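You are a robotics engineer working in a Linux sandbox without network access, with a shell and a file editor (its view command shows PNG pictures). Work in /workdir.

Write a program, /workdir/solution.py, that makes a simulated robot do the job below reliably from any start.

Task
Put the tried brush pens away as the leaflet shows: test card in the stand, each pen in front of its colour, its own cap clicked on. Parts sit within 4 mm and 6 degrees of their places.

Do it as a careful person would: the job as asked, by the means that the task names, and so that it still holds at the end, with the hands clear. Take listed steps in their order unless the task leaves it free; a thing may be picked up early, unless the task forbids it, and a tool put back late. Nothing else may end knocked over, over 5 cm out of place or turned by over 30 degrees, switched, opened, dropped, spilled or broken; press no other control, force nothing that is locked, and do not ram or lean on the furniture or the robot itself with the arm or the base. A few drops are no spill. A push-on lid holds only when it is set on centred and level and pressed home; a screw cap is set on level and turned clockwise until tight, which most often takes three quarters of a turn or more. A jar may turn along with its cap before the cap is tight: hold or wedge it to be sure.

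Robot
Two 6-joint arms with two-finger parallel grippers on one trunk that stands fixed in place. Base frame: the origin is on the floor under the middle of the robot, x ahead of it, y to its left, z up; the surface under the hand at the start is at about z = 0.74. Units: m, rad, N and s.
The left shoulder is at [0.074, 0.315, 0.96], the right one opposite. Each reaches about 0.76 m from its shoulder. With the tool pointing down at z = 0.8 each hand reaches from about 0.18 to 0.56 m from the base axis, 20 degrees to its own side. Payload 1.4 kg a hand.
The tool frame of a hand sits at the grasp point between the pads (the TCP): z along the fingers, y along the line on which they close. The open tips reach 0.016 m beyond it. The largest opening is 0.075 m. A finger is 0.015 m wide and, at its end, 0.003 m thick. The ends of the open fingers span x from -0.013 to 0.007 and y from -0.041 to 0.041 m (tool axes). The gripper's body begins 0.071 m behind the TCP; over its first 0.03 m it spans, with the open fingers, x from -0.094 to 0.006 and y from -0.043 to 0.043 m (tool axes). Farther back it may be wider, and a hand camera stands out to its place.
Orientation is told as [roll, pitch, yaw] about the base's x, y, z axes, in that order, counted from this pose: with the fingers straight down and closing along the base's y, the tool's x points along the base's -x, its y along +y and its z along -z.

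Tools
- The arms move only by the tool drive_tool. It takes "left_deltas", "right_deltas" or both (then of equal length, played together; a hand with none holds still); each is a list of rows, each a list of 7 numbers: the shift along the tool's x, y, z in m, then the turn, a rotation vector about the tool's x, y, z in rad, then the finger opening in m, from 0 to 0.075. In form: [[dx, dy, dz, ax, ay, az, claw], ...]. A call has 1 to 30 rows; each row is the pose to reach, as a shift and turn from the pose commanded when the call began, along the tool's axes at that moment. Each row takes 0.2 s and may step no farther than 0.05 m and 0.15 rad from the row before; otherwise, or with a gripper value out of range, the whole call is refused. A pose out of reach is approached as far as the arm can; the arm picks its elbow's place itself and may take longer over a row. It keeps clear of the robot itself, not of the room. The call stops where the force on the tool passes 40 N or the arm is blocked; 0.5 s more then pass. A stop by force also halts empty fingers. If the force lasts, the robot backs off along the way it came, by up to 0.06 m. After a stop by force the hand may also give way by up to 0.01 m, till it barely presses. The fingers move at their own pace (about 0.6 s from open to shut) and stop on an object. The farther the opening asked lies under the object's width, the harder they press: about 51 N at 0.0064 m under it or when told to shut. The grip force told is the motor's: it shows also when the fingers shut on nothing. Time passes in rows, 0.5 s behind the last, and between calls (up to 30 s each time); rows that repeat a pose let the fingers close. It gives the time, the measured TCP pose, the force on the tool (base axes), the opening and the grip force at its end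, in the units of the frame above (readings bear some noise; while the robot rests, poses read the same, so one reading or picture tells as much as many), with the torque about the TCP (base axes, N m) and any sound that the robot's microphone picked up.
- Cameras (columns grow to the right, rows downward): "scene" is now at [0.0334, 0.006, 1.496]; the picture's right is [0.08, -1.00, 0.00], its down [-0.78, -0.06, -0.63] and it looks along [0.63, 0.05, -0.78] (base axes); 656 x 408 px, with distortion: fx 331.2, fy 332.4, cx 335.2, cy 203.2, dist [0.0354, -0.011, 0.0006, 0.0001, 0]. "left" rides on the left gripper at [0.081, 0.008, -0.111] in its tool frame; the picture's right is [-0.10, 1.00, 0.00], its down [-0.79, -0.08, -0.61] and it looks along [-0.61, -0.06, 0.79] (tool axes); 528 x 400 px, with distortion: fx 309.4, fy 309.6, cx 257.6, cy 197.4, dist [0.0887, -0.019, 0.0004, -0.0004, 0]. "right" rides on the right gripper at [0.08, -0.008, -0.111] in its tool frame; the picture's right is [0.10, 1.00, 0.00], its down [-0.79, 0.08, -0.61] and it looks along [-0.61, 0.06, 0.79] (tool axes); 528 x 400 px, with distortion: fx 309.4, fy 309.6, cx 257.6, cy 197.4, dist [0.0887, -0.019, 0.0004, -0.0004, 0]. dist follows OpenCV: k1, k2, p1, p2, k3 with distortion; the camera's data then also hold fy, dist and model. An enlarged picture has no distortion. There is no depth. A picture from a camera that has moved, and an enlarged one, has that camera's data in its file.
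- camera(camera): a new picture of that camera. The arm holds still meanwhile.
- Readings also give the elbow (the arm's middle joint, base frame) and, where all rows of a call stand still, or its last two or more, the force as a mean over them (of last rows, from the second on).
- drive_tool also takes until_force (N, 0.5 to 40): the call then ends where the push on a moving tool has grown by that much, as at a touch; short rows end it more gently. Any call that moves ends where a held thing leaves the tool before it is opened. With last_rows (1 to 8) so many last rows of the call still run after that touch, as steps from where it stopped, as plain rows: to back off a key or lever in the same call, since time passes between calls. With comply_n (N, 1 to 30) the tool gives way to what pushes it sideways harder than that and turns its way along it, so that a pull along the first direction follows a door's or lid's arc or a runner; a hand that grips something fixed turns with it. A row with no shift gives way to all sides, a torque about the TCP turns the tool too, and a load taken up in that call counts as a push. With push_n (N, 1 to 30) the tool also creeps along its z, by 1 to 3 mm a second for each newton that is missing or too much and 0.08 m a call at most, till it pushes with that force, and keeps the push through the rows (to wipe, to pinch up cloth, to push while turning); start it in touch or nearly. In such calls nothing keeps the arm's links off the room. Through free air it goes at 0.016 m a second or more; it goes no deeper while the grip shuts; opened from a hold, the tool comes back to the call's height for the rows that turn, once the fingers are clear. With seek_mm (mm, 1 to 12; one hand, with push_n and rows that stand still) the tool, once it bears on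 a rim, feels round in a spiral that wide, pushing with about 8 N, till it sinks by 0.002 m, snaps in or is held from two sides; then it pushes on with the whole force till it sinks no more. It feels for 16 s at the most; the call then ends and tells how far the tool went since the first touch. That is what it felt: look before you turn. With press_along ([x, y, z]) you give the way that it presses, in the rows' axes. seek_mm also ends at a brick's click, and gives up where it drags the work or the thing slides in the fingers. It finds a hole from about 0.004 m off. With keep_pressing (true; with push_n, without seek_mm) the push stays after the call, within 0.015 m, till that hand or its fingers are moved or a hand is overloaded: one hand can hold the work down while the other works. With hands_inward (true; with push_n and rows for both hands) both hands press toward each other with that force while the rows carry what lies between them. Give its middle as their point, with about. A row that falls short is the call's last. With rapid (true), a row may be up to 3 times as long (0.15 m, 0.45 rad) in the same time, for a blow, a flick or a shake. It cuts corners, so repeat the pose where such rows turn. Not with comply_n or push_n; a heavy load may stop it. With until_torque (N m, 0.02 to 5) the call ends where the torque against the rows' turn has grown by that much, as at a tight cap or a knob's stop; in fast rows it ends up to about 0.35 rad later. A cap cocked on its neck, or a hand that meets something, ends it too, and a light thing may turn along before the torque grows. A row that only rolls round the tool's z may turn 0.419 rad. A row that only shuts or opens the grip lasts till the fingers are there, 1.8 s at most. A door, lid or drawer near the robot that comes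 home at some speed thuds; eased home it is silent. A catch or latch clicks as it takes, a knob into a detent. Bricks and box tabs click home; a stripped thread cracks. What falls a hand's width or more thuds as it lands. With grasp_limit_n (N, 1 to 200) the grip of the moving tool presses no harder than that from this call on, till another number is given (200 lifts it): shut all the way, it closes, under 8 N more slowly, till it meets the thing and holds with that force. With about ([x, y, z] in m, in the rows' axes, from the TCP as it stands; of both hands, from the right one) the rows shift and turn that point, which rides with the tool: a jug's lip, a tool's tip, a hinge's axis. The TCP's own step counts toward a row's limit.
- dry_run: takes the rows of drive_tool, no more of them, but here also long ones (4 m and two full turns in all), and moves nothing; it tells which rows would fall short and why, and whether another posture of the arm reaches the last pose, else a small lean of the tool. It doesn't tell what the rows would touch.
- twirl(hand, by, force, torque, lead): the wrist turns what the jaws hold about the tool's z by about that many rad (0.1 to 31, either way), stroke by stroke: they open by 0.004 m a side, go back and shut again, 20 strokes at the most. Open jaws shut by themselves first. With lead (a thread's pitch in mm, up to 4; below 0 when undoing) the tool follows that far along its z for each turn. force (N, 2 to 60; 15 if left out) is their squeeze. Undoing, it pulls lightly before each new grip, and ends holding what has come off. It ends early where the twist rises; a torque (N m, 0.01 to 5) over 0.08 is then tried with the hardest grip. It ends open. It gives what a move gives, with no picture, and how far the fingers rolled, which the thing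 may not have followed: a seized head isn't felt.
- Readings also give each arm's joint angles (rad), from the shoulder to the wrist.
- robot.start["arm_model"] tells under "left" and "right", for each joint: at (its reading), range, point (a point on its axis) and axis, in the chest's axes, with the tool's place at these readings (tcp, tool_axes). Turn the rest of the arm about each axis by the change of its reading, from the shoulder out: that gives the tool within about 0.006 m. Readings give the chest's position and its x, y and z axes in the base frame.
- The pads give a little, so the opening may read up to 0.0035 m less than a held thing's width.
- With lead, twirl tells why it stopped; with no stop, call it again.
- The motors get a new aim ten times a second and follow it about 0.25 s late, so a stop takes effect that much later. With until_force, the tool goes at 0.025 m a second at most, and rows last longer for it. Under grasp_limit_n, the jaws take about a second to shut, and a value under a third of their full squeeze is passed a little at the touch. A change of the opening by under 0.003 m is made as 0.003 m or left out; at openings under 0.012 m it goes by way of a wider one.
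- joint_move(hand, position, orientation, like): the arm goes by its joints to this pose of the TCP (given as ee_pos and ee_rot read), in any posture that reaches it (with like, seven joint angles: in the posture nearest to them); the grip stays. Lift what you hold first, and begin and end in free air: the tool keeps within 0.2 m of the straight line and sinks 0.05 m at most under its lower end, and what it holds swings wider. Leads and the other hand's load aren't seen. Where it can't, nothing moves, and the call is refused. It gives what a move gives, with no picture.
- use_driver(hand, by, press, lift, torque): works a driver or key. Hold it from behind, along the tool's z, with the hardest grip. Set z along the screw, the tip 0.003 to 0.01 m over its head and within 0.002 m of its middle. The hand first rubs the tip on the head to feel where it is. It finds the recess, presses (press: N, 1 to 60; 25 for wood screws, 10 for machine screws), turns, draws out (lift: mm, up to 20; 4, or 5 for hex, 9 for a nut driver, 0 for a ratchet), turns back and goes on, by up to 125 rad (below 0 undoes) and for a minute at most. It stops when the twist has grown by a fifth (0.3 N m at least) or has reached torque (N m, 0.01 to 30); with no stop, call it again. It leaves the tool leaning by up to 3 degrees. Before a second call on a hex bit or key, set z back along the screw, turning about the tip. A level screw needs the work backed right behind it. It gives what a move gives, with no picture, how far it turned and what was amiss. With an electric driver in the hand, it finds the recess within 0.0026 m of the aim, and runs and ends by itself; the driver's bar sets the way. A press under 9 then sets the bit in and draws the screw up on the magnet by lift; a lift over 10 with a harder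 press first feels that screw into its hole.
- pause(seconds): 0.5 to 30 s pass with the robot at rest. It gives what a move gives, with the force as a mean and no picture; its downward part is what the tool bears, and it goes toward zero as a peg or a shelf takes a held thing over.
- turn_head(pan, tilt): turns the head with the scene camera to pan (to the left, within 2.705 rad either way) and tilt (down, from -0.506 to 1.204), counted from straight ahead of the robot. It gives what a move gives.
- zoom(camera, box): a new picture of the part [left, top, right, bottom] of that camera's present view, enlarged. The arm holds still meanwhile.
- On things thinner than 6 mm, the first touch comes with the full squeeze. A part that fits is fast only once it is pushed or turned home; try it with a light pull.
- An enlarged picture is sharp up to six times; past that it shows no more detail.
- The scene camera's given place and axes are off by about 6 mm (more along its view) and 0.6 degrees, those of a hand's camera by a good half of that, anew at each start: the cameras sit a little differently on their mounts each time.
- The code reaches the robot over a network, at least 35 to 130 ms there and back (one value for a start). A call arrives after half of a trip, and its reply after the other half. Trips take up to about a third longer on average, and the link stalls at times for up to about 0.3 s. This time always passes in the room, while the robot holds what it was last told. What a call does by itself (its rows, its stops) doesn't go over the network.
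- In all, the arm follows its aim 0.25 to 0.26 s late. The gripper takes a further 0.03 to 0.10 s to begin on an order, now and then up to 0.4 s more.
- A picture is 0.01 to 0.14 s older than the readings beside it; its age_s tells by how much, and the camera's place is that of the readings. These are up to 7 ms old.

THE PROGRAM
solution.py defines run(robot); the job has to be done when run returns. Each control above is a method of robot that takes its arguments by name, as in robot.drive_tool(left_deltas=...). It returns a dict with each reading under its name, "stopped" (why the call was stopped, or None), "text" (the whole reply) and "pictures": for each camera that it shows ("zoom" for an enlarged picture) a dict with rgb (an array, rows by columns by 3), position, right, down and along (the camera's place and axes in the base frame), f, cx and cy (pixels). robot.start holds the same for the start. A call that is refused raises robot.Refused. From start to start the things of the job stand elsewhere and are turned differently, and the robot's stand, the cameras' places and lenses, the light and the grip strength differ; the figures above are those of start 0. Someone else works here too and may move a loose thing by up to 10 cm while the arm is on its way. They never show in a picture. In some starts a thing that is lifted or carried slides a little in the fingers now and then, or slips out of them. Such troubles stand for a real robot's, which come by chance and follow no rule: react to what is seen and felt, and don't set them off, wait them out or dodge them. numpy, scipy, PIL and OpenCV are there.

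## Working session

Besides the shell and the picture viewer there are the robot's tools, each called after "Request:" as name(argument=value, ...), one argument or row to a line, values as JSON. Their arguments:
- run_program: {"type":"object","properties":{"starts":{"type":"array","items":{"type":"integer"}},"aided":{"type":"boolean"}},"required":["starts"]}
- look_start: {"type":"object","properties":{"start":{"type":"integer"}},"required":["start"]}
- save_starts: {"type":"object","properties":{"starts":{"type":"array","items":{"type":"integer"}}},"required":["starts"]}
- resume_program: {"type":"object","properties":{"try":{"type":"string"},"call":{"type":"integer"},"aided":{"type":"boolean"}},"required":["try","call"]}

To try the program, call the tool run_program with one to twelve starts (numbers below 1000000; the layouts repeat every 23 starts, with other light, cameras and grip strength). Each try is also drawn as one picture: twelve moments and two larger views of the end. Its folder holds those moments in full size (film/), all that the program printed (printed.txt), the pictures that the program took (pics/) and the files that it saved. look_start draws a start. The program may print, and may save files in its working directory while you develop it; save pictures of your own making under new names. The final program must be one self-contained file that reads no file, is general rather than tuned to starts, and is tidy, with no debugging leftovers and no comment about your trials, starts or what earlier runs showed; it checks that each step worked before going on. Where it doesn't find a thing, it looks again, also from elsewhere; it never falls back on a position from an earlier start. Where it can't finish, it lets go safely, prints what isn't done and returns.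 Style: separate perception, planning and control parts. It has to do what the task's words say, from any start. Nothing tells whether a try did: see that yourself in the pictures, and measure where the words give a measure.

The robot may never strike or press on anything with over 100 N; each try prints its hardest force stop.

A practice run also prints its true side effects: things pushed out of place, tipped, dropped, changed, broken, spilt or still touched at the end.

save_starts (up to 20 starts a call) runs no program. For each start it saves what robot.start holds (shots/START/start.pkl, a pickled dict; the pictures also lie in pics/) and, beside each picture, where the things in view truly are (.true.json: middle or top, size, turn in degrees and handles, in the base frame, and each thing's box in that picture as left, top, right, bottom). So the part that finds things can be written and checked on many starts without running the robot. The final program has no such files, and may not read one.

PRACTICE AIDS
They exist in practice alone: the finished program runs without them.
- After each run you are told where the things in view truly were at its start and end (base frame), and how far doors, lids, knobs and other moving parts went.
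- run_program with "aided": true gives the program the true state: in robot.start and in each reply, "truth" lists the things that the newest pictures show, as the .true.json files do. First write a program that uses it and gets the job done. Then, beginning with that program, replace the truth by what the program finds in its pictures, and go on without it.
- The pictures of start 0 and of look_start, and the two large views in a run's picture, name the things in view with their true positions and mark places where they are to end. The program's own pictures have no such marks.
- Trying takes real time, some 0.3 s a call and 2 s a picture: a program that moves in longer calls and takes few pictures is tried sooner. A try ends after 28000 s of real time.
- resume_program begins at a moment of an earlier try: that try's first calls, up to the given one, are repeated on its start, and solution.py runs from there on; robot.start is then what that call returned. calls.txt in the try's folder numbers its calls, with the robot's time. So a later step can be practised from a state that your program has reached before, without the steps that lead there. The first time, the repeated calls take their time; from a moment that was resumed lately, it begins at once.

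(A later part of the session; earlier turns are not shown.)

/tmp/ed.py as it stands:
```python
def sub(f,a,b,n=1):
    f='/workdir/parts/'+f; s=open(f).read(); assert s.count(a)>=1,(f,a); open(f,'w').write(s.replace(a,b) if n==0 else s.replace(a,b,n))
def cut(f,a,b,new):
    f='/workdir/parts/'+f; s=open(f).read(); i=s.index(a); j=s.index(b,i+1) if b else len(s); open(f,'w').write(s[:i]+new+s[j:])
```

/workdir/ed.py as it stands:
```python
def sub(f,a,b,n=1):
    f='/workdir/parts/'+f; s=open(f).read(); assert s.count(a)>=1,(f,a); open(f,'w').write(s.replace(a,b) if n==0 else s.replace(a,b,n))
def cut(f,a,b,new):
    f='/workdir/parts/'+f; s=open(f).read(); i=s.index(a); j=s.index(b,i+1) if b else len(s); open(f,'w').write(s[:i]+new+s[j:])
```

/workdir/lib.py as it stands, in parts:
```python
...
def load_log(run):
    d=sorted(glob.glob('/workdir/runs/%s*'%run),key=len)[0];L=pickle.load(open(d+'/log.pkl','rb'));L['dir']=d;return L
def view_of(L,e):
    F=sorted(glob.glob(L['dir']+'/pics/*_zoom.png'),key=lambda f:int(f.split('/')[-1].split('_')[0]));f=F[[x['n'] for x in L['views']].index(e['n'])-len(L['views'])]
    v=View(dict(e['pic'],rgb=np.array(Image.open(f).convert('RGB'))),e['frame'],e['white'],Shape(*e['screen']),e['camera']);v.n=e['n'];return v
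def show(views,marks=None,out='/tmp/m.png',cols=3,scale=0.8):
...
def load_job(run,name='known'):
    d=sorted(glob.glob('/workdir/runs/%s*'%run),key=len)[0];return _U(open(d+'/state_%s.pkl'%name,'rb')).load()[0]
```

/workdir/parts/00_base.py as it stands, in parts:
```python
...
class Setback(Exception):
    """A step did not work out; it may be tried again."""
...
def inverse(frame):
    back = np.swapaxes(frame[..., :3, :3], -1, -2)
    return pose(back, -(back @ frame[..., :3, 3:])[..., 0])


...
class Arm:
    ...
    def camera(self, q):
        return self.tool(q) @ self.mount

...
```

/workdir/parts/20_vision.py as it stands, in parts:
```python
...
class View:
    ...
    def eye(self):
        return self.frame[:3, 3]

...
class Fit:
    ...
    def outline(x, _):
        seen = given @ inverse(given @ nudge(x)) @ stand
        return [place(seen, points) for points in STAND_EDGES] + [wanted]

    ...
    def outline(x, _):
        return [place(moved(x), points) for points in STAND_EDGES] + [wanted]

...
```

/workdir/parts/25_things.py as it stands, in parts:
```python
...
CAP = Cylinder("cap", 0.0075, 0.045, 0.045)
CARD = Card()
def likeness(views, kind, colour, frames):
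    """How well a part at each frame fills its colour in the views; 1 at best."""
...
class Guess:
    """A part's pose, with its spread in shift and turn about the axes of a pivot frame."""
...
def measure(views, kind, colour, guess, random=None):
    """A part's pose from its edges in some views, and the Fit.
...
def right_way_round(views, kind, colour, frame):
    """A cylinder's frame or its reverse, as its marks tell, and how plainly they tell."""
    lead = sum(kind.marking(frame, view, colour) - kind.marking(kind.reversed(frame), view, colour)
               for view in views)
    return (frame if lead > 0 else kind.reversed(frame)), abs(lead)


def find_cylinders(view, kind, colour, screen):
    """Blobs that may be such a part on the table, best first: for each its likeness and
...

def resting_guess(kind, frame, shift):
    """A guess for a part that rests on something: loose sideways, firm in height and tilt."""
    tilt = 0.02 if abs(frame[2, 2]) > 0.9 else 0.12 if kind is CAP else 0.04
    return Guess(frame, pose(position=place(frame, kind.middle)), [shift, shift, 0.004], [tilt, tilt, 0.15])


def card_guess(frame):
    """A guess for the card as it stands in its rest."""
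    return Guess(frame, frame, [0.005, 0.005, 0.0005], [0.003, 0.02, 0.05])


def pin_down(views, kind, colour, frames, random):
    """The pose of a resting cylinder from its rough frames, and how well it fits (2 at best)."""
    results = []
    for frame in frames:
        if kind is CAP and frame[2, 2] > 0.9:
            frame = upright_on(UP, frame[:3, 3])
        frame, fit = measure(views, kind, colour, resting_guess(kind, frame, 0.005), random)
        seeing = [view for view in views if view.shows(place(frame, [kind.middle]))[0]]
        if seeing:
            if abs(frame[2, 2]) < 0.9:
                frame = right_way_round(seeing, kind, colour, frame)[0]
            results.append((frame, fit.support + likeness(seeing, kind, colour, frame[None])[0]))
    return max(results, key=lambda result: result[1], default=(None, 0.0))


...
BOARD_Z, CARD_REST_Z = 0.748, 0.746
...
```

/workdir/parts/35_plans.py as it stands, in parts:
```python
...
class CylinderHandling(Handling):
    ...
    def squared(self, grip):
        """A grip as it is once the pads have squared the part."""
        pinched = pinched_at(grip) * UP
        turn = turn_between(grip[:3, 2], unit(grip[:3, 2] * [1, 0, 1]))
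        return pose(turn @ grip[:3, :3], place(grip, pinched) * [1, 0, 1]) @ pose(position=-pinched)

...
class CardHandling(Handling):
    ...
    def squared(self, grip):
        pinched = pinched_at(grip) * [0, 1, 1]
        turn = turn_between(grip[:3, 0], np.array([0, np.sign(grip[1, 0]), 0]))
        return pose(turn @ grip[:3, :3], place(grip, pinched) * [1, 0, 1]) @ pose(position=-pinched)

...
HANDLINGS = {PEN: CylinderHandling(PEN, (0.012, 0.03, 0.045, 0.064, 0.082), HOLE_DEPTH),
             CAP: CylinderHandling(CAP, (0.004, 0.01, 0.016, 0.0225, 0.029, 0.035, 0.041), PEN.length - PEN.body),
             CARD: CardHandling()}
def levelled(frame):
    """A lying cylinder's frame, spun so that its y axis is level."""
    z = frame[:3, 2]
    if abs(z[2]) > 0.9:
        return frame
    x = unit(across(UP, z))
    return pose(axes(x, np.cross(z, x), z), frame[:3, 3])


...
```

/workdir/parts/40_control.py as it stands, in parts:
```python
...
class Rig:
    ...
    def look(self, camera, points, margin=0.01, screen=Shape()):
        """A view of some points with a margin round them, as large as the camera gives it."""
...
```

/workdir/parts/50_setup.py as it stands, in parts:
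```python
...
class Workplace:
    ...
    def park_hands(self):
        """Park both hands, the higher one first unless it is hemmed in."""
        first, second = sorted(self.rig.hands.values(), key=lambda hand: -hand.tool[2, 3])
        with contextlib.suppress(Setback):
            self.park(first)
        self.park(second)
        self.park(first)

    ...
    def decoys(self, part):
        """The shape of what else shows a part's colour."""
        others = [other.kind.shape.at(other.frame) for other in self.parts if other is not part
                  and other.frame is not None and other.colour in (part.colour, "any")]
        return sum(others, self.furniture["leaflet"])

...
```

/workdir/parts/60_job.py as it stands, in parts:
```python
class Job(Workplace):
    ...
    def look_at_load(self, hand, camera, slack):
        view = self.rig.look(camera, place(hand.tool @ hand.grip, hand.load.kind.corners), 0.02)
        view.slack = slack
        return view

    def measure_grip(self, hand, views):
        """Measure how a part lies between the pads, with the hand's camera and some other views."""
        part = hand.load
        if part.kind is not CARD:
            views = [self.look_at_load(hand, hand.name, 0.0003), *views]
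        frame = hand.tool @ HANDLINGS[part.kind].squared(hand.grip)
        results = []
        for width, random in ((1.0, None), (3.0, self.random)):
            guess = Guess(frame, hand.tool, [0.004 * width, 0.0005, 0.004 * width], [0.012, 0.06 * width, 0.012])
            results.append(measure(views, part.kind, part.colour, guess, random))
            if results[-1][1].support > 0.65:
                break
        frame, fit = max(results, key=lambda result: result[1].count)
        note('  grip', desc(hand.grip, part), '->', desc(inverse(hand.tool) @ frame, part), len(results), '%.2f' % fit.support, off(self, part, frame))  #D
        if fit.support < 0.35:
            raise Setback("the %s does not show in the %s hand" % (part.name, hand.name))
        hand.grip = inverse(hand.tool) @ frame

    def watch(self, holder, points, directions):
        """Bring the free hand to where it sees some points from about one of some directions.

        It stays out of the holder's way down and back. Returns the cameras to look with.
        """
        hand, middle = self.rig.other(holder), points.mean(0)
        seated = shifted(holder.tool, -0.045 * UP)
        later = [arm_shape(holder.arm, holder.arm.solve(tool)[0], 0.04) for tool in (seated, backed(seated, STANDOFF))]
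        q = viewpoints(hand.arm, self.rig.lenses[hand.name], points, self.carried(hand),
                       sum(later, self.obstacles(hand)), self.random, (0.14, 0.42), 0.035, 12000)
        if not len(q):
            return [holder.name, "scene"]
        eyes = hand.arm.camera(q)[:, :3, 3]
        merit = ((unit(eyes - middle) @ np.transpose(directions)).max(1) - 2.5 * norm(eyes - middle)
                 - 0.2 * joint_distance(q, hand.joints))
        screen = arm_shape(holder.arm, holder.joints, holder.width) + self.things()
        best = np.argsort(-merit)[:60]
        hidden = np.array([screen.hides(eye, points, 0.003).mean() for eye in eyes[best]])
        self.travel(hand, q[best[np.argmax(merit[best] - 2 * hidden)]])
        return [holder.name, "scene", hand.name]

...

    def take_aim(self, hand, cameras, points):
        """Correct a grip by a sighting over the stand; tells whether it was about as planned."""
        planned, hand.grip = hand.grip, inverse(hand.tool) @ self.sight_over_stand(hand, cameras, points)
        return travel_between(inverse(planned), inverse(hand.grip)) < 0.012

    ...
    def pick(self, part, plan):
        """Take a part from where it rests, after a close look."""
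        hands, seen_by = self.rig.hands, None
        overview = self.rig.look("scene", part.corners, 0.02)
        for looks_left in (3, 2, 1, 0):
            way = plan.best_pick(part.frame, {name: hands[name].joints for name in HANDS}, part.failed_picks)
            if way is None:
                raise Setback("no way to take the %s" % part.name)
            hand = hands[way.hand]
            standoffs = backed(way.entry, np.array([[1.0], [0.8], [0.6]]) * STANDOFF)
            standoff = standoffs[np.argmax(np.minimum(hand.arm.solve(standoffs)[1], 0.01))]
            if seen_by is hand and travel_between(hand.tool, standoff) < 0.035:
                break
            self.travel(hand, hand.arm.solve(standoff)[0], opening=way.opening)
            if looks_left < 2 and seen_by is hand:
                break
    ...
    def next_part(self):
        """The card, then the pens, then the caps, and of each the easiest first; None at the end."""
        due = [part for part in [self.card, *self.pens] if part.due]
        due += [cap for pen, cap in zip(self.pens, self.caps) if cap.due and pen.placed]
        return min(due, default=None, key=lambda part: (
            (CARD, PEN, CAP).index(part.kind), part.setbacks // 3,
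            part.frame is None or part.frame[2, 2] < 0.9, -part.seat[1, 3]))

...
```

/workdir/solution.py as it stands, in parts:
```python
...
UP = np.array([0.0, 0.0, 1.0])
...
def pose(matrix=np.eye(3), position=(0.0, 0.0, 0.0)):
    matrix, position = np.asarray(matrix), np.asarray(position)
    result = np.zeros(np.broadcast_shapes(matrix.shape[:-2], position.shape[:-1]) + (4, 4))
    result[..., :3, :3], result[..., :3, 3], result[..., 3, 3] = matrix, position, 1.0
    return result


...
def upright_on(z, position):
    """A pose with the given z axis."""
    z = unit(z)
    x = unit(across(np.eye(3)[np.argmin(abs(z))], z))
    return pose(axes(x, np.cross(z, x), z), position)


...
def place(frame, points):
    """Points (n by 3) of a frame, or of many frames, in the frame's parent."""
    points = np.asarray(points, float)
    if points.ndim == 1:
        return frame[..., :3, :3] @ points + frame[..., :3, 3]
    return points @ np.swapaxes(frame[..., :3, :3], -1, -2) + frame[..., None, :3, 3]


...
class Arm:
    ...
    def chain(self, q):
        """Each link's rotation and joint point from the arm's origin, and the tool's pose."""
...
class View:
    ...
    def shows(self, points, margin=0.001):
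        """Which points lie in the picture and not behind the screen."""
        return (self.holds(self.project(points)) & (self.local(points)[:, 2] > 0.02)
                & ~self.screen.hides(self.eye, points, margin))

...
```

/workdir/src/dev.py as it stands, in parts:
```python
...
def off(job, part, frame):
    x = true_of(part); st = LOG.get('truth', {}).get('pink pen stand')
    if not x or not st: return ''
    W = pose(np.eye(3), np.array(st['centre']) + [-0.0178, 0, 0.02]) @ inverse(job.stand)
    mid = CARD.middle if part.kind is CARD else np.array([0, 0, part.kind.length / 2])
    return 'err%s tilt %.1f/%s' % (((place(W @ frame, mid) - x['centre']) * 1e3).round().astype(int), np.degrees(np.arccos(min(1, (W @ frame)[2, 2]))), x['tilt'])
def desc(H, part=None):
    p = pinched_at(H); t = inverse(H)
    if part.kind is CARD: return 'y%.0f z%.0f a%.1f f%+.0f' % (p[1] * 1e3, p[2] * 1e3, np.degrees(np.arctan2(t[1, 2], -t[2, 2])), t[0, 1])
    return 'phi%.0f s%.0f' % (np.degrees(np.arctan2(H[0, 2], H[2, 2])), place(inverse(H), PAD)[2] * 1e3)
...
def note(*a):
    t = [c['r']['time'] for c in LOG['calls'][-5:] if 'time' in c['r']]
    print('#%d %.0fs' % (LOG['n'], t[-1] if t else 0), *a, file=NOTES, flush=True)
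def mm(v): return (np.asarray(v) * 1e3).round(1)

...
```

```bash
cd /workdir; cat > p.py <<'EOF'
from ed import *
cut('25_things.py','def resting_guess','def card_guess','''def stands(frame):
    return frame[2, 2] > 0.8


def resting_guesses(kind, frame):
    """Guesses for a resting cylinder, loose sideways, each with the doubt that goes with it.

    A cap that stands may also lean on its peg.
    """
    def firm(frame, tilt):
        return Guess(frame, pose(position=place(frame, kind.middle)), [0.005, 0.005, 0.004], [tilt, tilt, 0.15])

    if kind is CAP and stands(frame):
        leaning = Guess(frame, pose(position=frame[:3, 3]), [0.004, 0.004, 0.002], [0.25, 0.25, 0.01])
        return [(firm(upright_on(UP, frame[:3, 3]), 0.02), 0.0), (leaning, 0.15)]
    return [(firm(frame, 0.12 if kind is CAP else 0.04), 0.0)]


''')
cut('25_things.py','''    results = []
    for frame in frames:
        if kind is CAP and frame[2, 2] > 0.9''','    return max(results, key=lambda result: result[1], default','''    results = []
    for guess, doubt in itertools.chain(*(resting_guesses(kind, frame) for frame in frames)):
        frame, fit = measure(views, kind, colour, guess, random)
        seeing = [view for view in views if view.shows(place(frame, [kind.middle]))[0]]
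        if seeing:
            if not stands(guess.frame):
                frame = right_way_round(seeing, kind, colour, frame)[0]
            results.append((frame, fit.support + likeness(seeing, kind, colour, frame[None])[0] - doubt))
''')
sub('35_plans.py',"    if abs(z[2]) > 0.9:\n        return frame","    if abs(z[2]) > 0.8:\n        return frame")
sub('60_job.py',"part.frame is None or part.frame[2, 2] < 0.9","part.frame is None or not stands(part.frame)")
EOF
python3 p.py; grep -n "resting_guess\|stands\b" parts/*.py *.py | grep -v solution.py | cut -c1-140; sed -n '/#8[789][0-9] /,/#104[0-9] /p' runs/024_start463/notes.txt | cut -c1-170 | head -70
```

```text
parts/00_base.py:169:    """Kinematics of an arm, as read and as it truly stands.
parts/00_base.py:265:    # ---- as it truly stands
parts/00_base.py:278:        """How far each joint truly stands beyond its reading."""
parts/25_things.py:78:        """Whether its colour shows where it stands clear of the stand and of the card's squares."""
parts/25_things.py:218:def stands(frame):
parts/25_things.py:222:def resting_guesses(kind, frame):
parts/25_things.py:225:    A cap that stands may also lean on its peg.
parts/25_things.py:230:    if kind is CAP and stands(frame):
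parts/25_things.py:237:    """A guess for the card as it stands in its rest."""
parts/25_things.py:244:    for guess, doubt in itertools.chain(*(resting_guesses(kind, frame) for frame in frames)):
parts/25_things.py:248:            if not stands(guess.frame):
parts/30_paths.py:115:    stands = inverse(arm.camera(q)) @ stand
parts/30_paths.py:119:        slopes.append(gap(stand, arm.camera(q) @ stands) / 0.01)
parts/50_setup.py:38:    """The robot at its table: what stands where, and moving about between it."""
parts/50_setup.py:119:        """Learn how an arm truly stands from its camera's sightings of the stand."""
parts/50_setup.py:273:        """See from the head that what was put away stands in its place."""
parts/60_job.py:440:            part.frame is None or not stands(part.frame), -part.seat[1, 3]))
p.py:2:cut('25_things.py','def resting_guess','def card_guess','''def stands(frame):
p.py:6:def resting_guesses(kind, frame):
p.py:9:    A cap that stands may also lean on its peg.
p.py:14:    if kind is CAP and stands(frame):
p.py:24:    for guess, doubt in itertools.chain(*(resting_guesses(kind, frame) for frame in frames)):
p.py:28:            if not stands(guess.frame):
p.py:33:sub('60_job.py',"part.frame is None or part.frame[2, 2] < 0.9","part.frame is None or not stands(part.frame)")
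t9.py:9:    t=time.time();c=np.array(T['pen test card']['centre']);f,sc=find_card(V['close'][2],c[:2]-.1,c[:2]+.1);f1,fit=measure([V['close'
t9b.py:9:    t=time.time();c=np.array(T['pen test card']['centre']);f,sc=find_card(V['close'][2],c[:2]-.1,c[:2]+.1);f1,fit=measure([V['close
#870 1474s stand False
#873 0s   sight l1.8:32/42 s0.5:9/9 r0.8:28/35 1 [ 0.1  1.7 -1.8 -0.7  7.3  0.2] err[0 0 5] tilt 2.9/3
#876 1484s   down [ 1.7 -1.7  4.9] [-0.9  1.2  0.3] [-3.   2.  -0.3]
#877 1486s   deep 5.3 [ 0.6 -2.4  5. ]
#878 1488s   press 10 [ 0.6 -1.1 14.4] [] ([0.637, 0.008, 0.87], 1)
#879 1489s   press 16 [-2.2  0.2 19.4] ['snap'] ([0.633, 0.008, 0.87], 0)
#882 1494s   left ([0.632, 0.009, 0.87], 0)
#882 1494s DONE green cap True ([0.632, 0.009, 0.87], 0)
#886 1506s stand [0.  0.  0.1]
#887 1506s state 887
#891 1514s   seen False (array([-2.3,  8.8,  8.7]), 'err[ 6  2 -9] tilt 79.5/22')
#891 1514s SETBACK the blue cap is not where it was 
#891 1514s DONE blue cap False ([0.424, -0.094, 0.772], 22)
#893 1518s stand [ 0.   0.  -0.3]
#903 1527s seek blue cap 1.14 err[  9  -5 -14] tilt 67.3/22
#903 1527s state 903
#906 1533s   seen False (array([-1.2,  9.1,  5.8]), 'err[  7   2 -11] tilt 74.1/22')
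#906 1533s SETBACK the blue cap is not where it was 
#906 1533s DONE blue cap False ([0.424, -0.094, 0.772], 22)
#908 1538s stand [-0.  -0.   0.3]
#917 1547s seek blue cap 1.09 err[  8  -3 -14] tilt 75.1/22
#917 1547s state 917
#920 1553s   seen False (array([-46.8,   0.9,   9.9]), 'err[  5   1 -11] tilt 93.2/22')
#920 1553s SETBACK the blue cap is not where it was 
#920 1553s DONE blue cap False ([0.424, -0.094, 0.772], 22)
#922 1558s stand [-0.   0.   0.1]
#932 1568s seek blue cap 1.18 err[  9  -3 -14] tilt 67.3/22
#932 1568s state 932
#938 1584s   seen False (array([-0.6,  1.2, -1.3]), 'err[  8  -1 -14] tilt 105.2/20')
#938 1584s SETBACK the purple cap is not where it was 
#938 1584s DONE purple cap False ([0.474, -0.095, 0.772], 20)
#940 1590s stand [ 0.  -0.1 -0.1]
#950 1600s seek purple cap 1.16 err[  8  -3 -12] tilt 106.1/20
#950 1600s state 950
#956 1615s   seen False (array([ 1.7,  0.5, -4.8]), 'err[ 11  -2 -15] tilt 101.3/20')
#956 1615s SETBACK the purple cap is not where it was 
#956 1615s DONE purple cap False ([0.474, -0.095, 0.772], 20)
#958 1621s stand [-0.  0.  0.]
#968 1632s seek purple cap 1.16 err[  8  -3 -12] tilt 105.9/20
#968 1632s state 968
#974 1647s   seen False (array([1.5, 0.3, 0.7]), 'err[ 10  -3 -11] tilt 106.3/20')
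#974 1647s SETBACK the purple cap is not where it was 
#974 1647s DONE purple cap False ([0.474, -0.095, 0.772], 20)
#976 1653s stand [ 0.  -0.1  0.1]
#985 1662s seek purple cap 1.15 err[  9  -4 -13] tilt 105.9/20
#985 1662s state 985
#988 1668s   seen True (array([-4.7, 11.5,  6.6]), 'err[  6   2 -10] tilt 74.7/22')
#990 1670s   seen False (array([-46.4,  -9.4,  13.6]), 'err[ 2  3 -5] tilt 96.7/22')
#990 1670s SETBACK the blue cap is not where it was 
#990 1670s DONE blue cap False ([0.422, -0.092, 0.772], 22)
#992 1675s stand [-0.   0.1 -0.1]
#1003 1686s seek blue cap 1.16 err[ 12  -5 -18] tilt 118.4/22
#1003 1686s state 1003
#1009 1702s   seen True (array([35.3, 15.5, -7. ]), 'err[  6   2 -12] tilt 82.6/22')
#1012 1710s   seen False (array([-46.7, -19.8,   5.9]), 'err[  5  11 -11] tilt 96.4/22')
#1012 1710s SETBACK the blue cap is not where it was 
#1012 1710s DONE blue cap False ([0.419, -0.106, 0.772], 22)
#1015 1718s stand [-0.  -0.  -0.1]
#1024 1727s seek blue cap 1.19 err[  7  -4 -12] tilt 70.2/19
#1024 1727s state 1024
#1027 1734s   seen True (array([0.5, 5. , 9.9]), 'err[ 6  0 -7] tilt 83.8/19')
#1029 1736s   seen True (array([-4.4,  1. ,  4.4]), 'err[ 1  2 -3] tilt 85.6/19')
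#1029 1736s pick blue cap right 1.78 phi135 s41 0.033 dip 49
#1032 1744s   close_in right miss [-1.7 -0.6 -0.4]
#1036 1748s   grip phi135 s40 -> phi150 s37 2 0.71 err[ -7   3 -13] tilt 70.1/13
#1036 1748s put down right 1.72 phi150 s37
#1039 1754s   grip phi150 s37 -> phi151 s40 2 0.34 err[-11  16  -2] tilt 0.3/82
#1039 1754s SETBACK the blue cap does not show in the right hand 
#1039 1754s put down right 1.72 phi150 s37
#1042 1757s   grip phi150 s37 -> phi151 s41 2 0.34 err[-12  16  -3] tilt 0.3/82
```

```bash
cd /workdir; sed -i 's/def stands(frame)/def is_upright(frame)/; s/and stands(frame)/and is_upright(frame)/; s/not stands(guess.frame)/not is_upright(guess.frame)/' parts/25_things.py; sed -i 's/not stands(part.frame)/not is_upright(part.frame)/' parts/60_job.py
cat > a.py <<'EOF'
from lib import *
for run,lo,hi in (('024_start463',887,1045),('024_start477',580,612)):
    L=load_log(run)
    print(run,[(e['n'],e['camera'][0]) for e in L['views'] if lo<=e['n']<=hi])
EOF
OMP_NUM_THREADS=1 python3 a.py; sed -n '/#58[0-9] /,/#61[0-9] /p' runs/024_start477/notes.txt | cut -c1-150 | head -30; ls runs/024_start463/*.pkl | xargs -n1 basename | tr '\n' ' '
```

```text
024_start463 [(887, 's'), (888, 's'), (891, 'r'), (893, 's'), (894, 's'), (895, 's'), (896, 's'), (897, 's'), (898, 's'), (899, 's'), (900, 's'), (903, 'r'), (904, 's'), (906, 'r'), (908, 's'), (909, 's'), (910, 's'), (911, 's'), (912, 's'), (913, 's'), (914, 's'), (917, 'r'), (918, 's'), (920, 'r'), (922, 's'), (923, 's'), (924, 's'), (925, 's'), (926, 's'), (927, 's'), (928, 's'), (932, 'r'), (933, 's'), (938, 'l'), (940, 's'), (941, 's'), (942, 's'), (943, 's'), (944, 's'), (945, 's'), (946, 's'), (950, 'r'), (951, 's'), (956, 'l'), (958, 's'), (959, 's'), (960, 's'), (961, 's'), (962, 's'), (963, 's'),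 (964, 's'), (968, 'r'), (969, 's'), (974, 'l'), (976, 's'), (977, 's'), (978, 's'), (979, 's'), (980, 's'), (981, 's'), (982, 's'), (985, 'r'), (986, 's'), (988, 'r'), (990, 'r'), (992, 's'), (993, 's'), (994, 's'), (995, 's'), (996, 's'), (997, 's'), (998, 's'), (999, 's'), (1003, 'r'), (1004, 's'), (1009, 'l'), (1012, 'l'), (1015, 's'), (1016, 's'), (1017, 's'), (1018, 's'), (1019, 's'), (1020, 's'), (1021, 's'), (1024, 'r'), (1025, 's'), (1027, 'r'), (1029, 'r'), (1035, 's'), (1036, 'r'), (1038, 's'), (1039, 'r'), (1041, 's'), (1042, 'r'), (1044, 's'), (1045, 'r')]
024_start477 [(580, 's'), (581, 's'), (582, 's'), (583, 's'), (586, 'r'), (587, 's'), (589, 'r'), (591, 'r'), (596, 's'), (597, 'r'), (602, 's'), (603, 's'), (604, 's'), (605, 'r'), (606, 's'), (607, 'l'), (610, 's'), (611, 's'), (612, 's')]
#586 1074s seek blue cap 0.89 err[ 13  -5 -17] tilt 80.6/22
#586 1074s seek purple cap 1.02 err[-1 -4  7] tilt 1.9/23
#586 1074s state 586
#589 1080s   seen True (array([-2.3, -6. ,  0.2]), 'err[-6 -9  7] tilt 4.3/23')
#591 1082s   seen True (array([ 0.1,  0.2, -0.3]), 'err[ -5 -10   7] tilt 1.5/23')
#591 1082s pick purple cap right 0.13 phi-150 s22 0.033 dip 61
#593 1088s   close_in right miss [-1.2  0.6 -1. ]
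#597 1093s   grip phi-150 s24 -> phi-150 s26 2 0.59 err[-2 -6  4] tilt 2.2/19
#597 1093s mount right 0.07 phi-150 s26
#604 1106s stand False
#607 0s   sight r1.8:9/46 s0.5:8/27 l2.0:14/48 2 [  4.   -0.7  19.    0.1 294.1  -0. ] err[ -6   0 -15] tilt 16.6/19
#607 0s SETBACK the purple cap does not show in the right hand 
#607 0s mount right 0.07 phi-150 s26
#612 1112s stand False
log.pkl state_1003.pkl state_1024.pkl state_1063.pkl state_1091.pkl state_1152.pkl state_178.pkl state_238.pkl state_304.pkl state_370.pkl state_431.pkl state_507.pkl state_630.pkl state_724.pkl state_769.pkl state_814.pkl state_887.pkl state_903.pkl state_917.pkl state_932.pkl state_950.pkl state_96.pkl state_968.pkl state_985.pkl 
```

```bash
cd /workdir; cat > a.py <<'EOF'
from lib import *
def truth(L,n,name):
    out=None;st=None
    for c in L['calls']:
        if c['n']>n: break
        for x in c['r'].get('truth') or []:
            if x['name']==name: out=x
            if x['name']=='pink pen stand': st=x
    return out,st
rnd=np.random.default_rng(0)
V=[];F=[]
for run,state,colour,ns,hn in (('024_start463','887','blue',(888,891),0),('024_start463','887','blue',(899,903),1),('024_start463','887','blue',(904,906),2),('024_start463','887','purple',(927,932),1),('024_start463','887','purple',(933,938),2),('024_start477','586','purple',(587,589),0),('024_start477','586','purple',(587,591),0),('024_start477','586','blue',(582,586),3)):
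    L=load_log(run);job=load_job(run,state)
    vs=[view_of(L,e) for e in L['views'] if e['n'] in ns]
    part=[c for c in job.caps if c.colour==colour][0]
    x,st=truth(L,ns[1],colour+' pen cap')
    W=pose(np.eye(3),np.array(st['centre'])+[-0.0178,0,0.02])@inverse(job.stand)
    if hn in (0,2): vs[1].slack,vs[0].slack=0.0003,0.003
    frames=[part.frame] if part.frame is not None else None
    if hn in (1,3):
        c=find_cylinders(vs[0],CAP,colour,job.decoys(part))
        frames=c[0][1] if c else frames
    if hn==2: frames=[last]
    t=time.time()
    fr,q=pin_down(vs,CAP,colour,frames,rnd);last=fr
    print(run,colour,ns,'%.2f'%q,((place(W@fr,CAP.middle)-x['centre'])*1e3).round(),'%.1f/%s'%(np.degrees(np.arccos(fr[2,2])),x['tilt']),'%.2f'%likeness([vs[1]],CAP,colour,fr[None])[0],'%.1fs'%(time.time()-t))
    V+=vs;F+=[fr,fr]
show(V,lambda k,v:[(CAP.outline(F[k],v)[0],(0,255,0))],cols=4,scale=0.6)
EOF
OMP_NUM_THREADS=1 python3 a.py
```

```text
024_start463 blue (888, 891) 0.91 [ 6.  2. -9.] 79.5/22 0.67 0.1s
024_start463 blue (899, 903) 0.43 [  8.  -5. -14.] 68.9/22 0.22 0.1s
024_start463 blue (904, 906) 0.91 [ 6.  2. -9.] 78.7/22 0.67 0.1s
024_start463 purple (927, 932) 1.24 [  4.  10. -11.] 107.8/20 0.65 0.1s
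024_start463 purple (933, 938) 0.06 [  2.  10. -14.] 105.2/20 0.03 0.1s
024_start477 purple (587, 589) 1.65 [-6. -9.  7.] 4.3/23 1.00 0.2s
024_start477 purple (587, 591) 1.68 [-4. -9.  6.] 1.6/23 1.00 0.2sTraceback (most recent call last):
  File "/workdir/a.py", line 25, in <module>
    fr,q=pin_down(vs,CAP,colour,frames,rnd);last=fr
         ~~~~~~~~^^^^^^^^^^^^^^^^^^^^^^^^^^
  File "/workdir/parts/25_things.py", line 244, in pin_down
    for guess, doubt in itertools.chain(*(resting_guesses(kind, frame) for frame in frames)):
                                                                                    ^^^^^^
TypeError: 'NoneType' object is not iterable
```

View /tmp/m.png

```text
The path /tmp/m.png does not exist. Please provide a valid path.
```

```bash
cd /workdir; sed -i "s/,('024_start477','586','blue',(582,586),3)//; s/    t=time.time()$/    t=time.time();print([round(float(f[2,2]),2) for f in frames],end=' ')/" a.py; OMP_NUM_THREADS=1 python3 a.py
```

```text
[0.38] 024_start463 blue (888, 891) 0.91 [ 6.  2. -9.] 79.5/22 0.67 0.1s
[0.38] 024_start463 blue (899, 903) 0.43 [  8.  -5. -14.] 68.9/22 0.22 0.1s
[0.36] 024_start463 blue (904, 906) 0.91 [ 6.  2. -9.] 78.7/22 0.67 0.1s
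[-0.28] 024_start463 purple (927, 932) 1.24 [  4.  10. -11.] 107.8/20 0.65 0.1s
[-0.31] 024_start463 purple (933, 938) 0.06 [  2.  10. -14.] 105.2/20 0.03 0.1s
[1.0] 024_start477 purple (587, 589) 1.65 [-6. -9.  7.] 4.3/23 1.00 0.2s
[1.0] 024_start477 purple (587, 591) 1.68 [-4. -9.  6.] 1.6/23 1.00 0.2s
```

View /tmp/m.png

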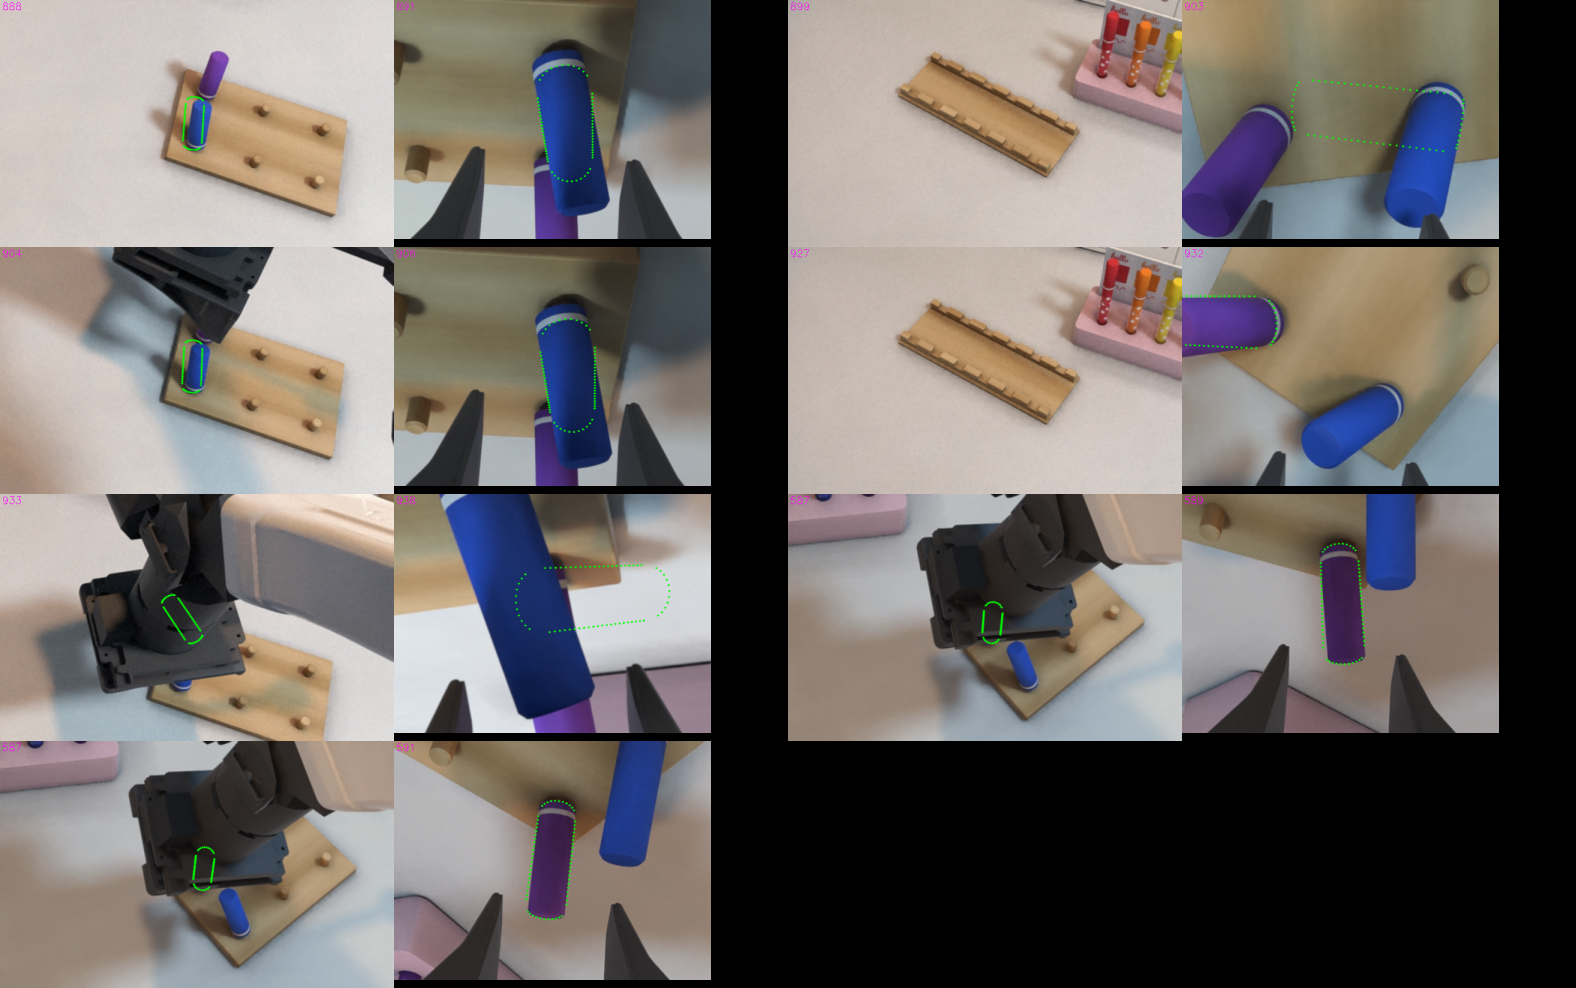

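```bash
cd /workdir; cat > p.py <<'EOF'
from ed import *
sub('25_things.py','''        leaning = Guess(frame, pose(position=frame[:3, 3]), [0.004, 0.004, 0.002], [0.25, 0.25, 0.01])
''','''        mouth = np.r_[frame[:2, 3], BOARD_Z + 0.002]
        leaning = Guess(upright_on(frame[:3, 2], mouth), pose(position=mouth), [0.005, 0.005, 0.002], [0.25, 0.25, 0.01])
''')
sub('60_job.py','''        overview = self.rig.look("scene", part.corners, 0.02)
        for looks_left''','''        overview = self.rig.look("scene", part.corners, 0.02)
        if part.kind is not CARD and not overview.shows(part.corners).all():
            self.park_hands()
            overview = self.rig.look("scene", part.corners, 0.02)
        for looks_left''')
EOF
python3 p.py
sed -i "s/(899,903),1/(898,903),1/; s/(927,932),1/(926,932),1/; s/'purple',(933,938),2/'purple',(926,938),2/; s/(587,589),0/(582,589),0/; s/(587,591),0/(582,591),0/; s/(888,891),0/(888,891),1/" a.py; OMP_NUM_THREADS=1 python3 a.py
```

```text
[0.0, 1.0] 024_start463 blue (888, 891) 1.60 [-2.  2. -0.] 15.9/22 1.00 0.3s
[0.0, 1.0] 024_start463 blue (898, 903) 1.62 [-3.  1. -1.] 21.6/22 1.00 0.3s
[0.93] 024_start463 blue (904, 906) 1.54 [-3.  2.  0.] 15.7/22 1.00 0.2s
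[0.0, 1.0] 024_start463 purple (926, 932) 1.51 [-1.  3.  2.] 19.8/20 0.78 0.2s
[0.94] 024_start463 purple (926, 938) 1.01 [-1. -2.  2.] 6.2/20 0.15 0.2s
[1.0] 024_start477 purple (582, 589) 1.82 [ 1. -2. -0.] 19.5/23 1.00 0.2s
[1.0] 024_start477 purple (582, 591) 1.82 [ 1. -1. -0.] 18.8/23 1.00 0.2s
```

View /tmp/m.png

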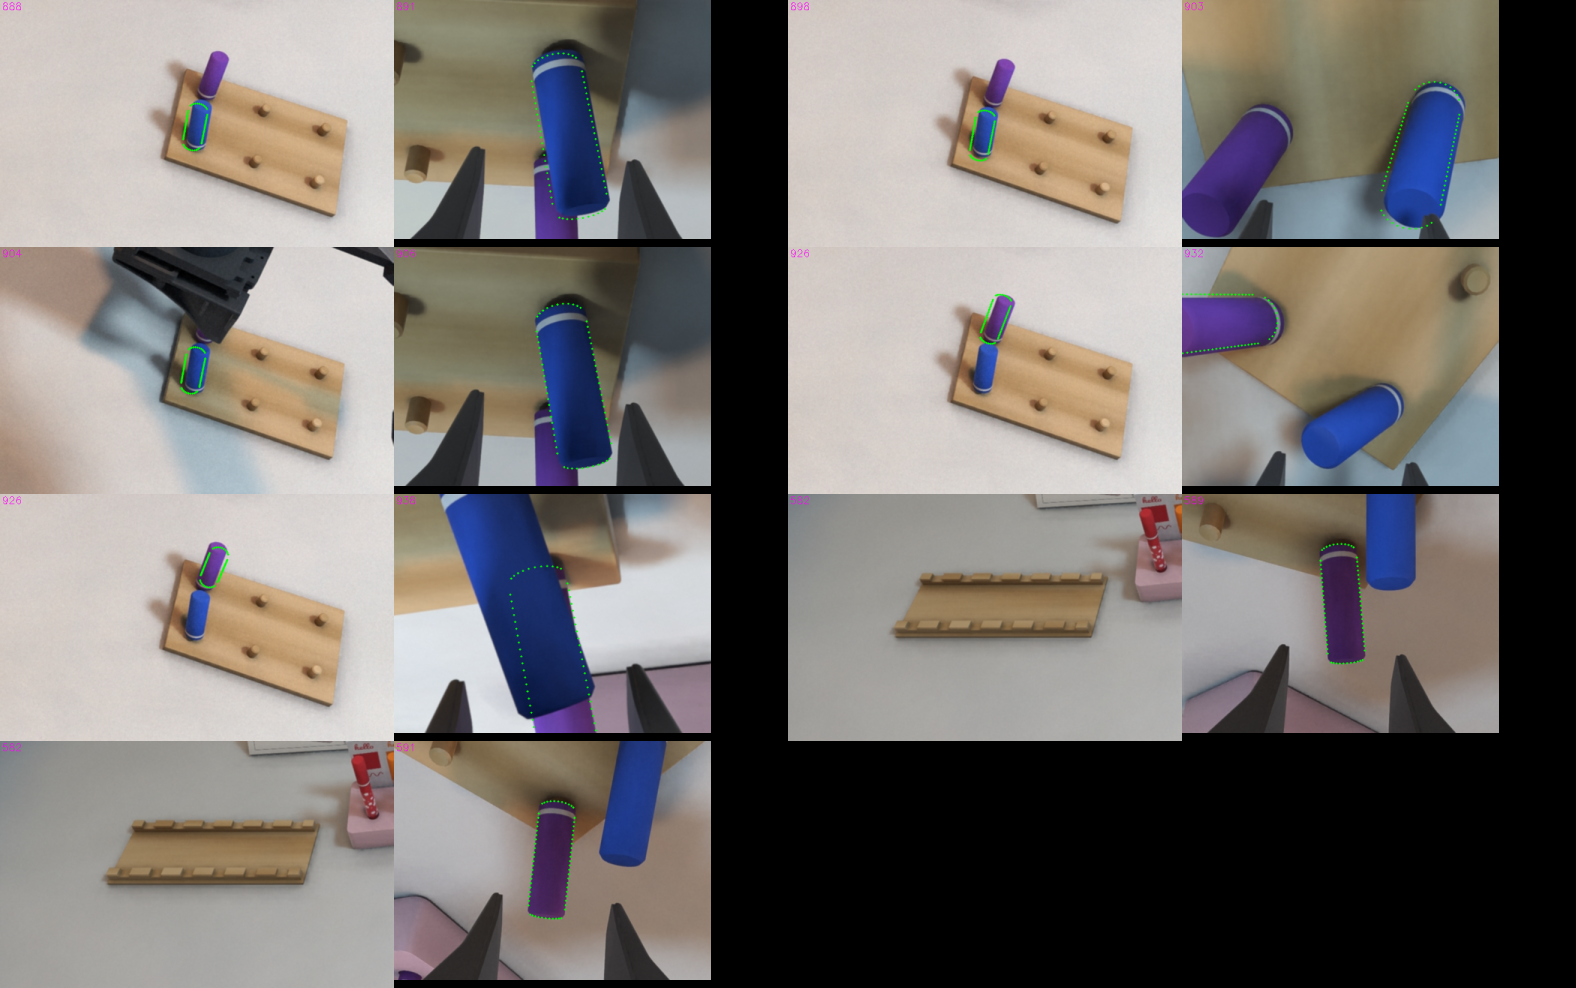

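```bash
cd /workdir; cat > p.py <<'EOF'
from ed import *
cut('60_job.py','    def measure_grip','    def watch','''    def measure_held(self, hand, views, expected, shift, turn):
        """The pose of a held part; where it does not show as expected, it may have slid or swivelled."""
        part, results = hand.load, []
        for slide, swivel, random in ((1, 1, None), (3, 3, self.random), (2, 8, self.random)):
            guess = Guess(expected, hand.tool, np.multiply(shift, [slide, 1, slide]), np.multiply(turn, [1, swivel, 1]))
            results.append(measure(views, part.kind, part.colour, guess, random))
            if results[-1][1].support > 0.65:
                break
        frame, fit = max(results, key=lambda result: result[1].count)
        note('  held', ' '.join('%s%.1f:%d/%d' % (v.camera[0], v.slack * 1e3, a.sum(), s.sum()) for v, a, s in zip(views, fit.agree, fit.sought)), len(results), mm(fit.x[:6]), desc(inverse(hand.tool) @ frame, part), off(self, part, frame))  #D
        if fit.support < 0.35:
            raise Setback("the %s does not show in the %s hand" % (part.name, hand.name))
        return frame

    def measure_grip(self, hand, views):
        """Measure how a part lies between the pads, with the hand's camera and some other views."""
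        kind = hand.load.kind
        if kind is not CARD:
            views = [self.look_at_load(hand, hand.name, 0.0003), *views]
        expected = hand.tool @ HANDLINGS[kind].squared(hand.grip)
        frame = self.measure_held(hand, views, expected, [0.004, 0.0005, 0.004], [0.012, 0.06, 0.012])
        hand.grip = inverse(hand.tool) @ frame

''')
cut('60_job.py','''        results = []
        for width, random in ((1.0, None), (3.0, self.random)):
            guess = Guess(expected, hand.tool, [0.003''','    def take_aim','''        return self.measure_held(hand, views, expected, [0.003, 0.002, 0.003], [0.008, 0.03, 0.008])

''')
EOF
python3 p.py; cat t29.py; echo; cat t31.py | head -40; ls /tmp/sets.pkl
```

```text
from lib import *
import re
def data(r):
    L=load_log(r); notes=open(L['dir']+'/notes.txt').read().split('\n')
    st=sorted([int(re.findall(r'state_(\d+)',f)[0]) for f in glob.glob(L['dir']+'/state_*.pkl')]); job=load_job(r,str(st[0]))
    S=[x for e in L['views'][:30] for x in e['truth'] if 'stand' in x['name']][0]
    W=pose(np.eye(3),np.array(S['centre'])+[-0.0178,0,0.02])@inverse(job.stand)
    gs=[int(l.split()[0][1:]) for l in notes if '  grip ' in l and float(l.split('->')[1].split()[3 if 'phi' in l else 5])>0.75]
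    ss=[int(l.split()[0][1:]) for l in notes if ' sight ' in l or '  grip ' in l or 'close_in' in l]
    D={h:[] for h in HANDS}; cal={h:[] for h in HANDS}
    for h in HANDS:
        for e in L['views']:
            if e['camera']==h and e['n']<st[0]-15 and len(cal[h])<7:
                v=view_of(L,e); arm=job.rig.hands[h].arm; v.frame=arm.camera(e['joints'][h]); s=sight_stand(v,job.stand)
                if s: cal[h].append((e['joints'][h],*s))
        for g in gs:
            nxt=min([s for s in ss if s>g],default=1e9); own=[e for e in L['views'] if e['n']==g and e['camera']==h and h in e['loads']]
            es=[e for e in L['views'] if g<e['n']<=nxt and h in e['loads']]
            if not own or not es or es[0]['loads'][h][0]=='card': continue
            name,grip=es[0]['loads'][h]; kind=PEN if 'pen' in name else CAP
            for e in own+es[-1:]:
                T=[x for x in e['truth'] if x['name']==name.replace(' pen',' brush pen').replace(' cap',' pen cap')]
                if T: D[h].append((e['n'],e['joints'][h],place(grip,[0,0,kind.length/2]),place(inverse(W),T[0]['centre'])))
    return job,D,cal
if __name__=='__main__':
  for r in sys.argv[1:]:
    job,D,cal=data(r); pickle.dump(({h:job.rig.hands[h].arm.errors for h in HANDS},D,cal),open('/tmp/d_%s.pkl'%r,'wb'))
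    for h in HANDS:
        arm=job.rig.hands[h].arm; Q,P,T=(np.array([d[i] for d in D[h]]) for i in (1,2,3))
        def res(): M=arm.tool(Q); return (M[:,:3,:3]@P[...,None])[...,0]+M[:,:3,3]-T
        r0=res(); x0=(arm.errors-Arm.USUAL_ERRORS)/Arm.ERROR_SPREAD
        J,F,C=(np.array(p) for p in zip(*cal[h])); wh=np.linalg.inv(np.linalg.cholesky(C+np.diag(np.array([.0006]*3+[.002]*3)**2)))
        def f(x):
            arm.errors=Arm.USUAL_ERRORS+x*Arm.ERROR_SPREAD
            return np.r_[(wh@gap(np.eye(4),inverse(F)@arm.camera(J))[...,None]).ravel(),res().ravel()/.0015,x]
        x=least_squares(f,x0,loss='soft_l1',f_scale=2).x; c=f(x)[:len(J)*6]; r1=res()
        print(r[-3:],h[0],len(Q),'before',np.percentile(norm(r0)*1e3,[50,90,100]).round(1),'after',np.percentile(norm(r1)*1e3,[50,90,100]).round(1),'cal',c.std().round(2),'dx',abs(x-x0).max().round(1),abs(x-x0).argmax())

from lib import *
sets=pickle.load(open('/tmp/sets.pkl','rb'))
def fit(s,feats,sp=0.02,pw=1/.002):
    arm=Arm(s['h']); A=np.vstack([s['J'],s['Q']]); k=len(s['J']); X=feats(arm,A,s)
    def f(x):
        arm.errors=Arm.USUAL_ERRORS+x[:24]*Arm.ERROR_SPREAD
        M=arm.base@arm.chain(A+arm.slip(A)+(X*x[24:].reshape(-1,1,6)*sp).sum(0))[2]
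        return np.r_[(s['wh']@gap(np.eye(4),inverse(s['F'])@M[:k]@arm.mount)[...,None]).ravel(),pw*((M[k:,:3,:3]@s['P'][...,None])[...,0]+M[k:,:3,3]-s['T']).ravel(),x]
    r=least_squares(f,np.r_[(s['e']-Arm.USUAL_ERRORS)/Arm.ERROR_SPREAD,np.zeros(len(X)*6)],max_nfev=8); return 2*r.cost,r.x[24:]*sp,r.fun
F=dict(none=lambda a,A,s:np.zeros((1,*A.shape)),gain=lambda a,A,s:(A-A.mean(0))[None],sin=lambda a,A,s:np.array([np.sin(A),np.cos(A)]),sin2=lambda a,A,s:np.array([np.sin(2*A),np.cos(2*A)]),
  play=lambda a,A,s:np.tanh(a.weight_torques(A)/0.1)[None],hyst=lambda a,A,s:s['dir'][None])
if __name__=='__main__':
  print(' '*6,*['%5s'%s['name'] for s in sets])
  for n,f in F.items():
    R=[fit(s,f) for s in sets]; print('%6s'%n,*['%5.0f'%r[0] for r in R])
    if n in('hyst','play'):
        for j in range(6): print('    q%d'%j,*['%5.1f'%(r[1][j]*1e3) for r in R])
/tmp/sets.pkl
```

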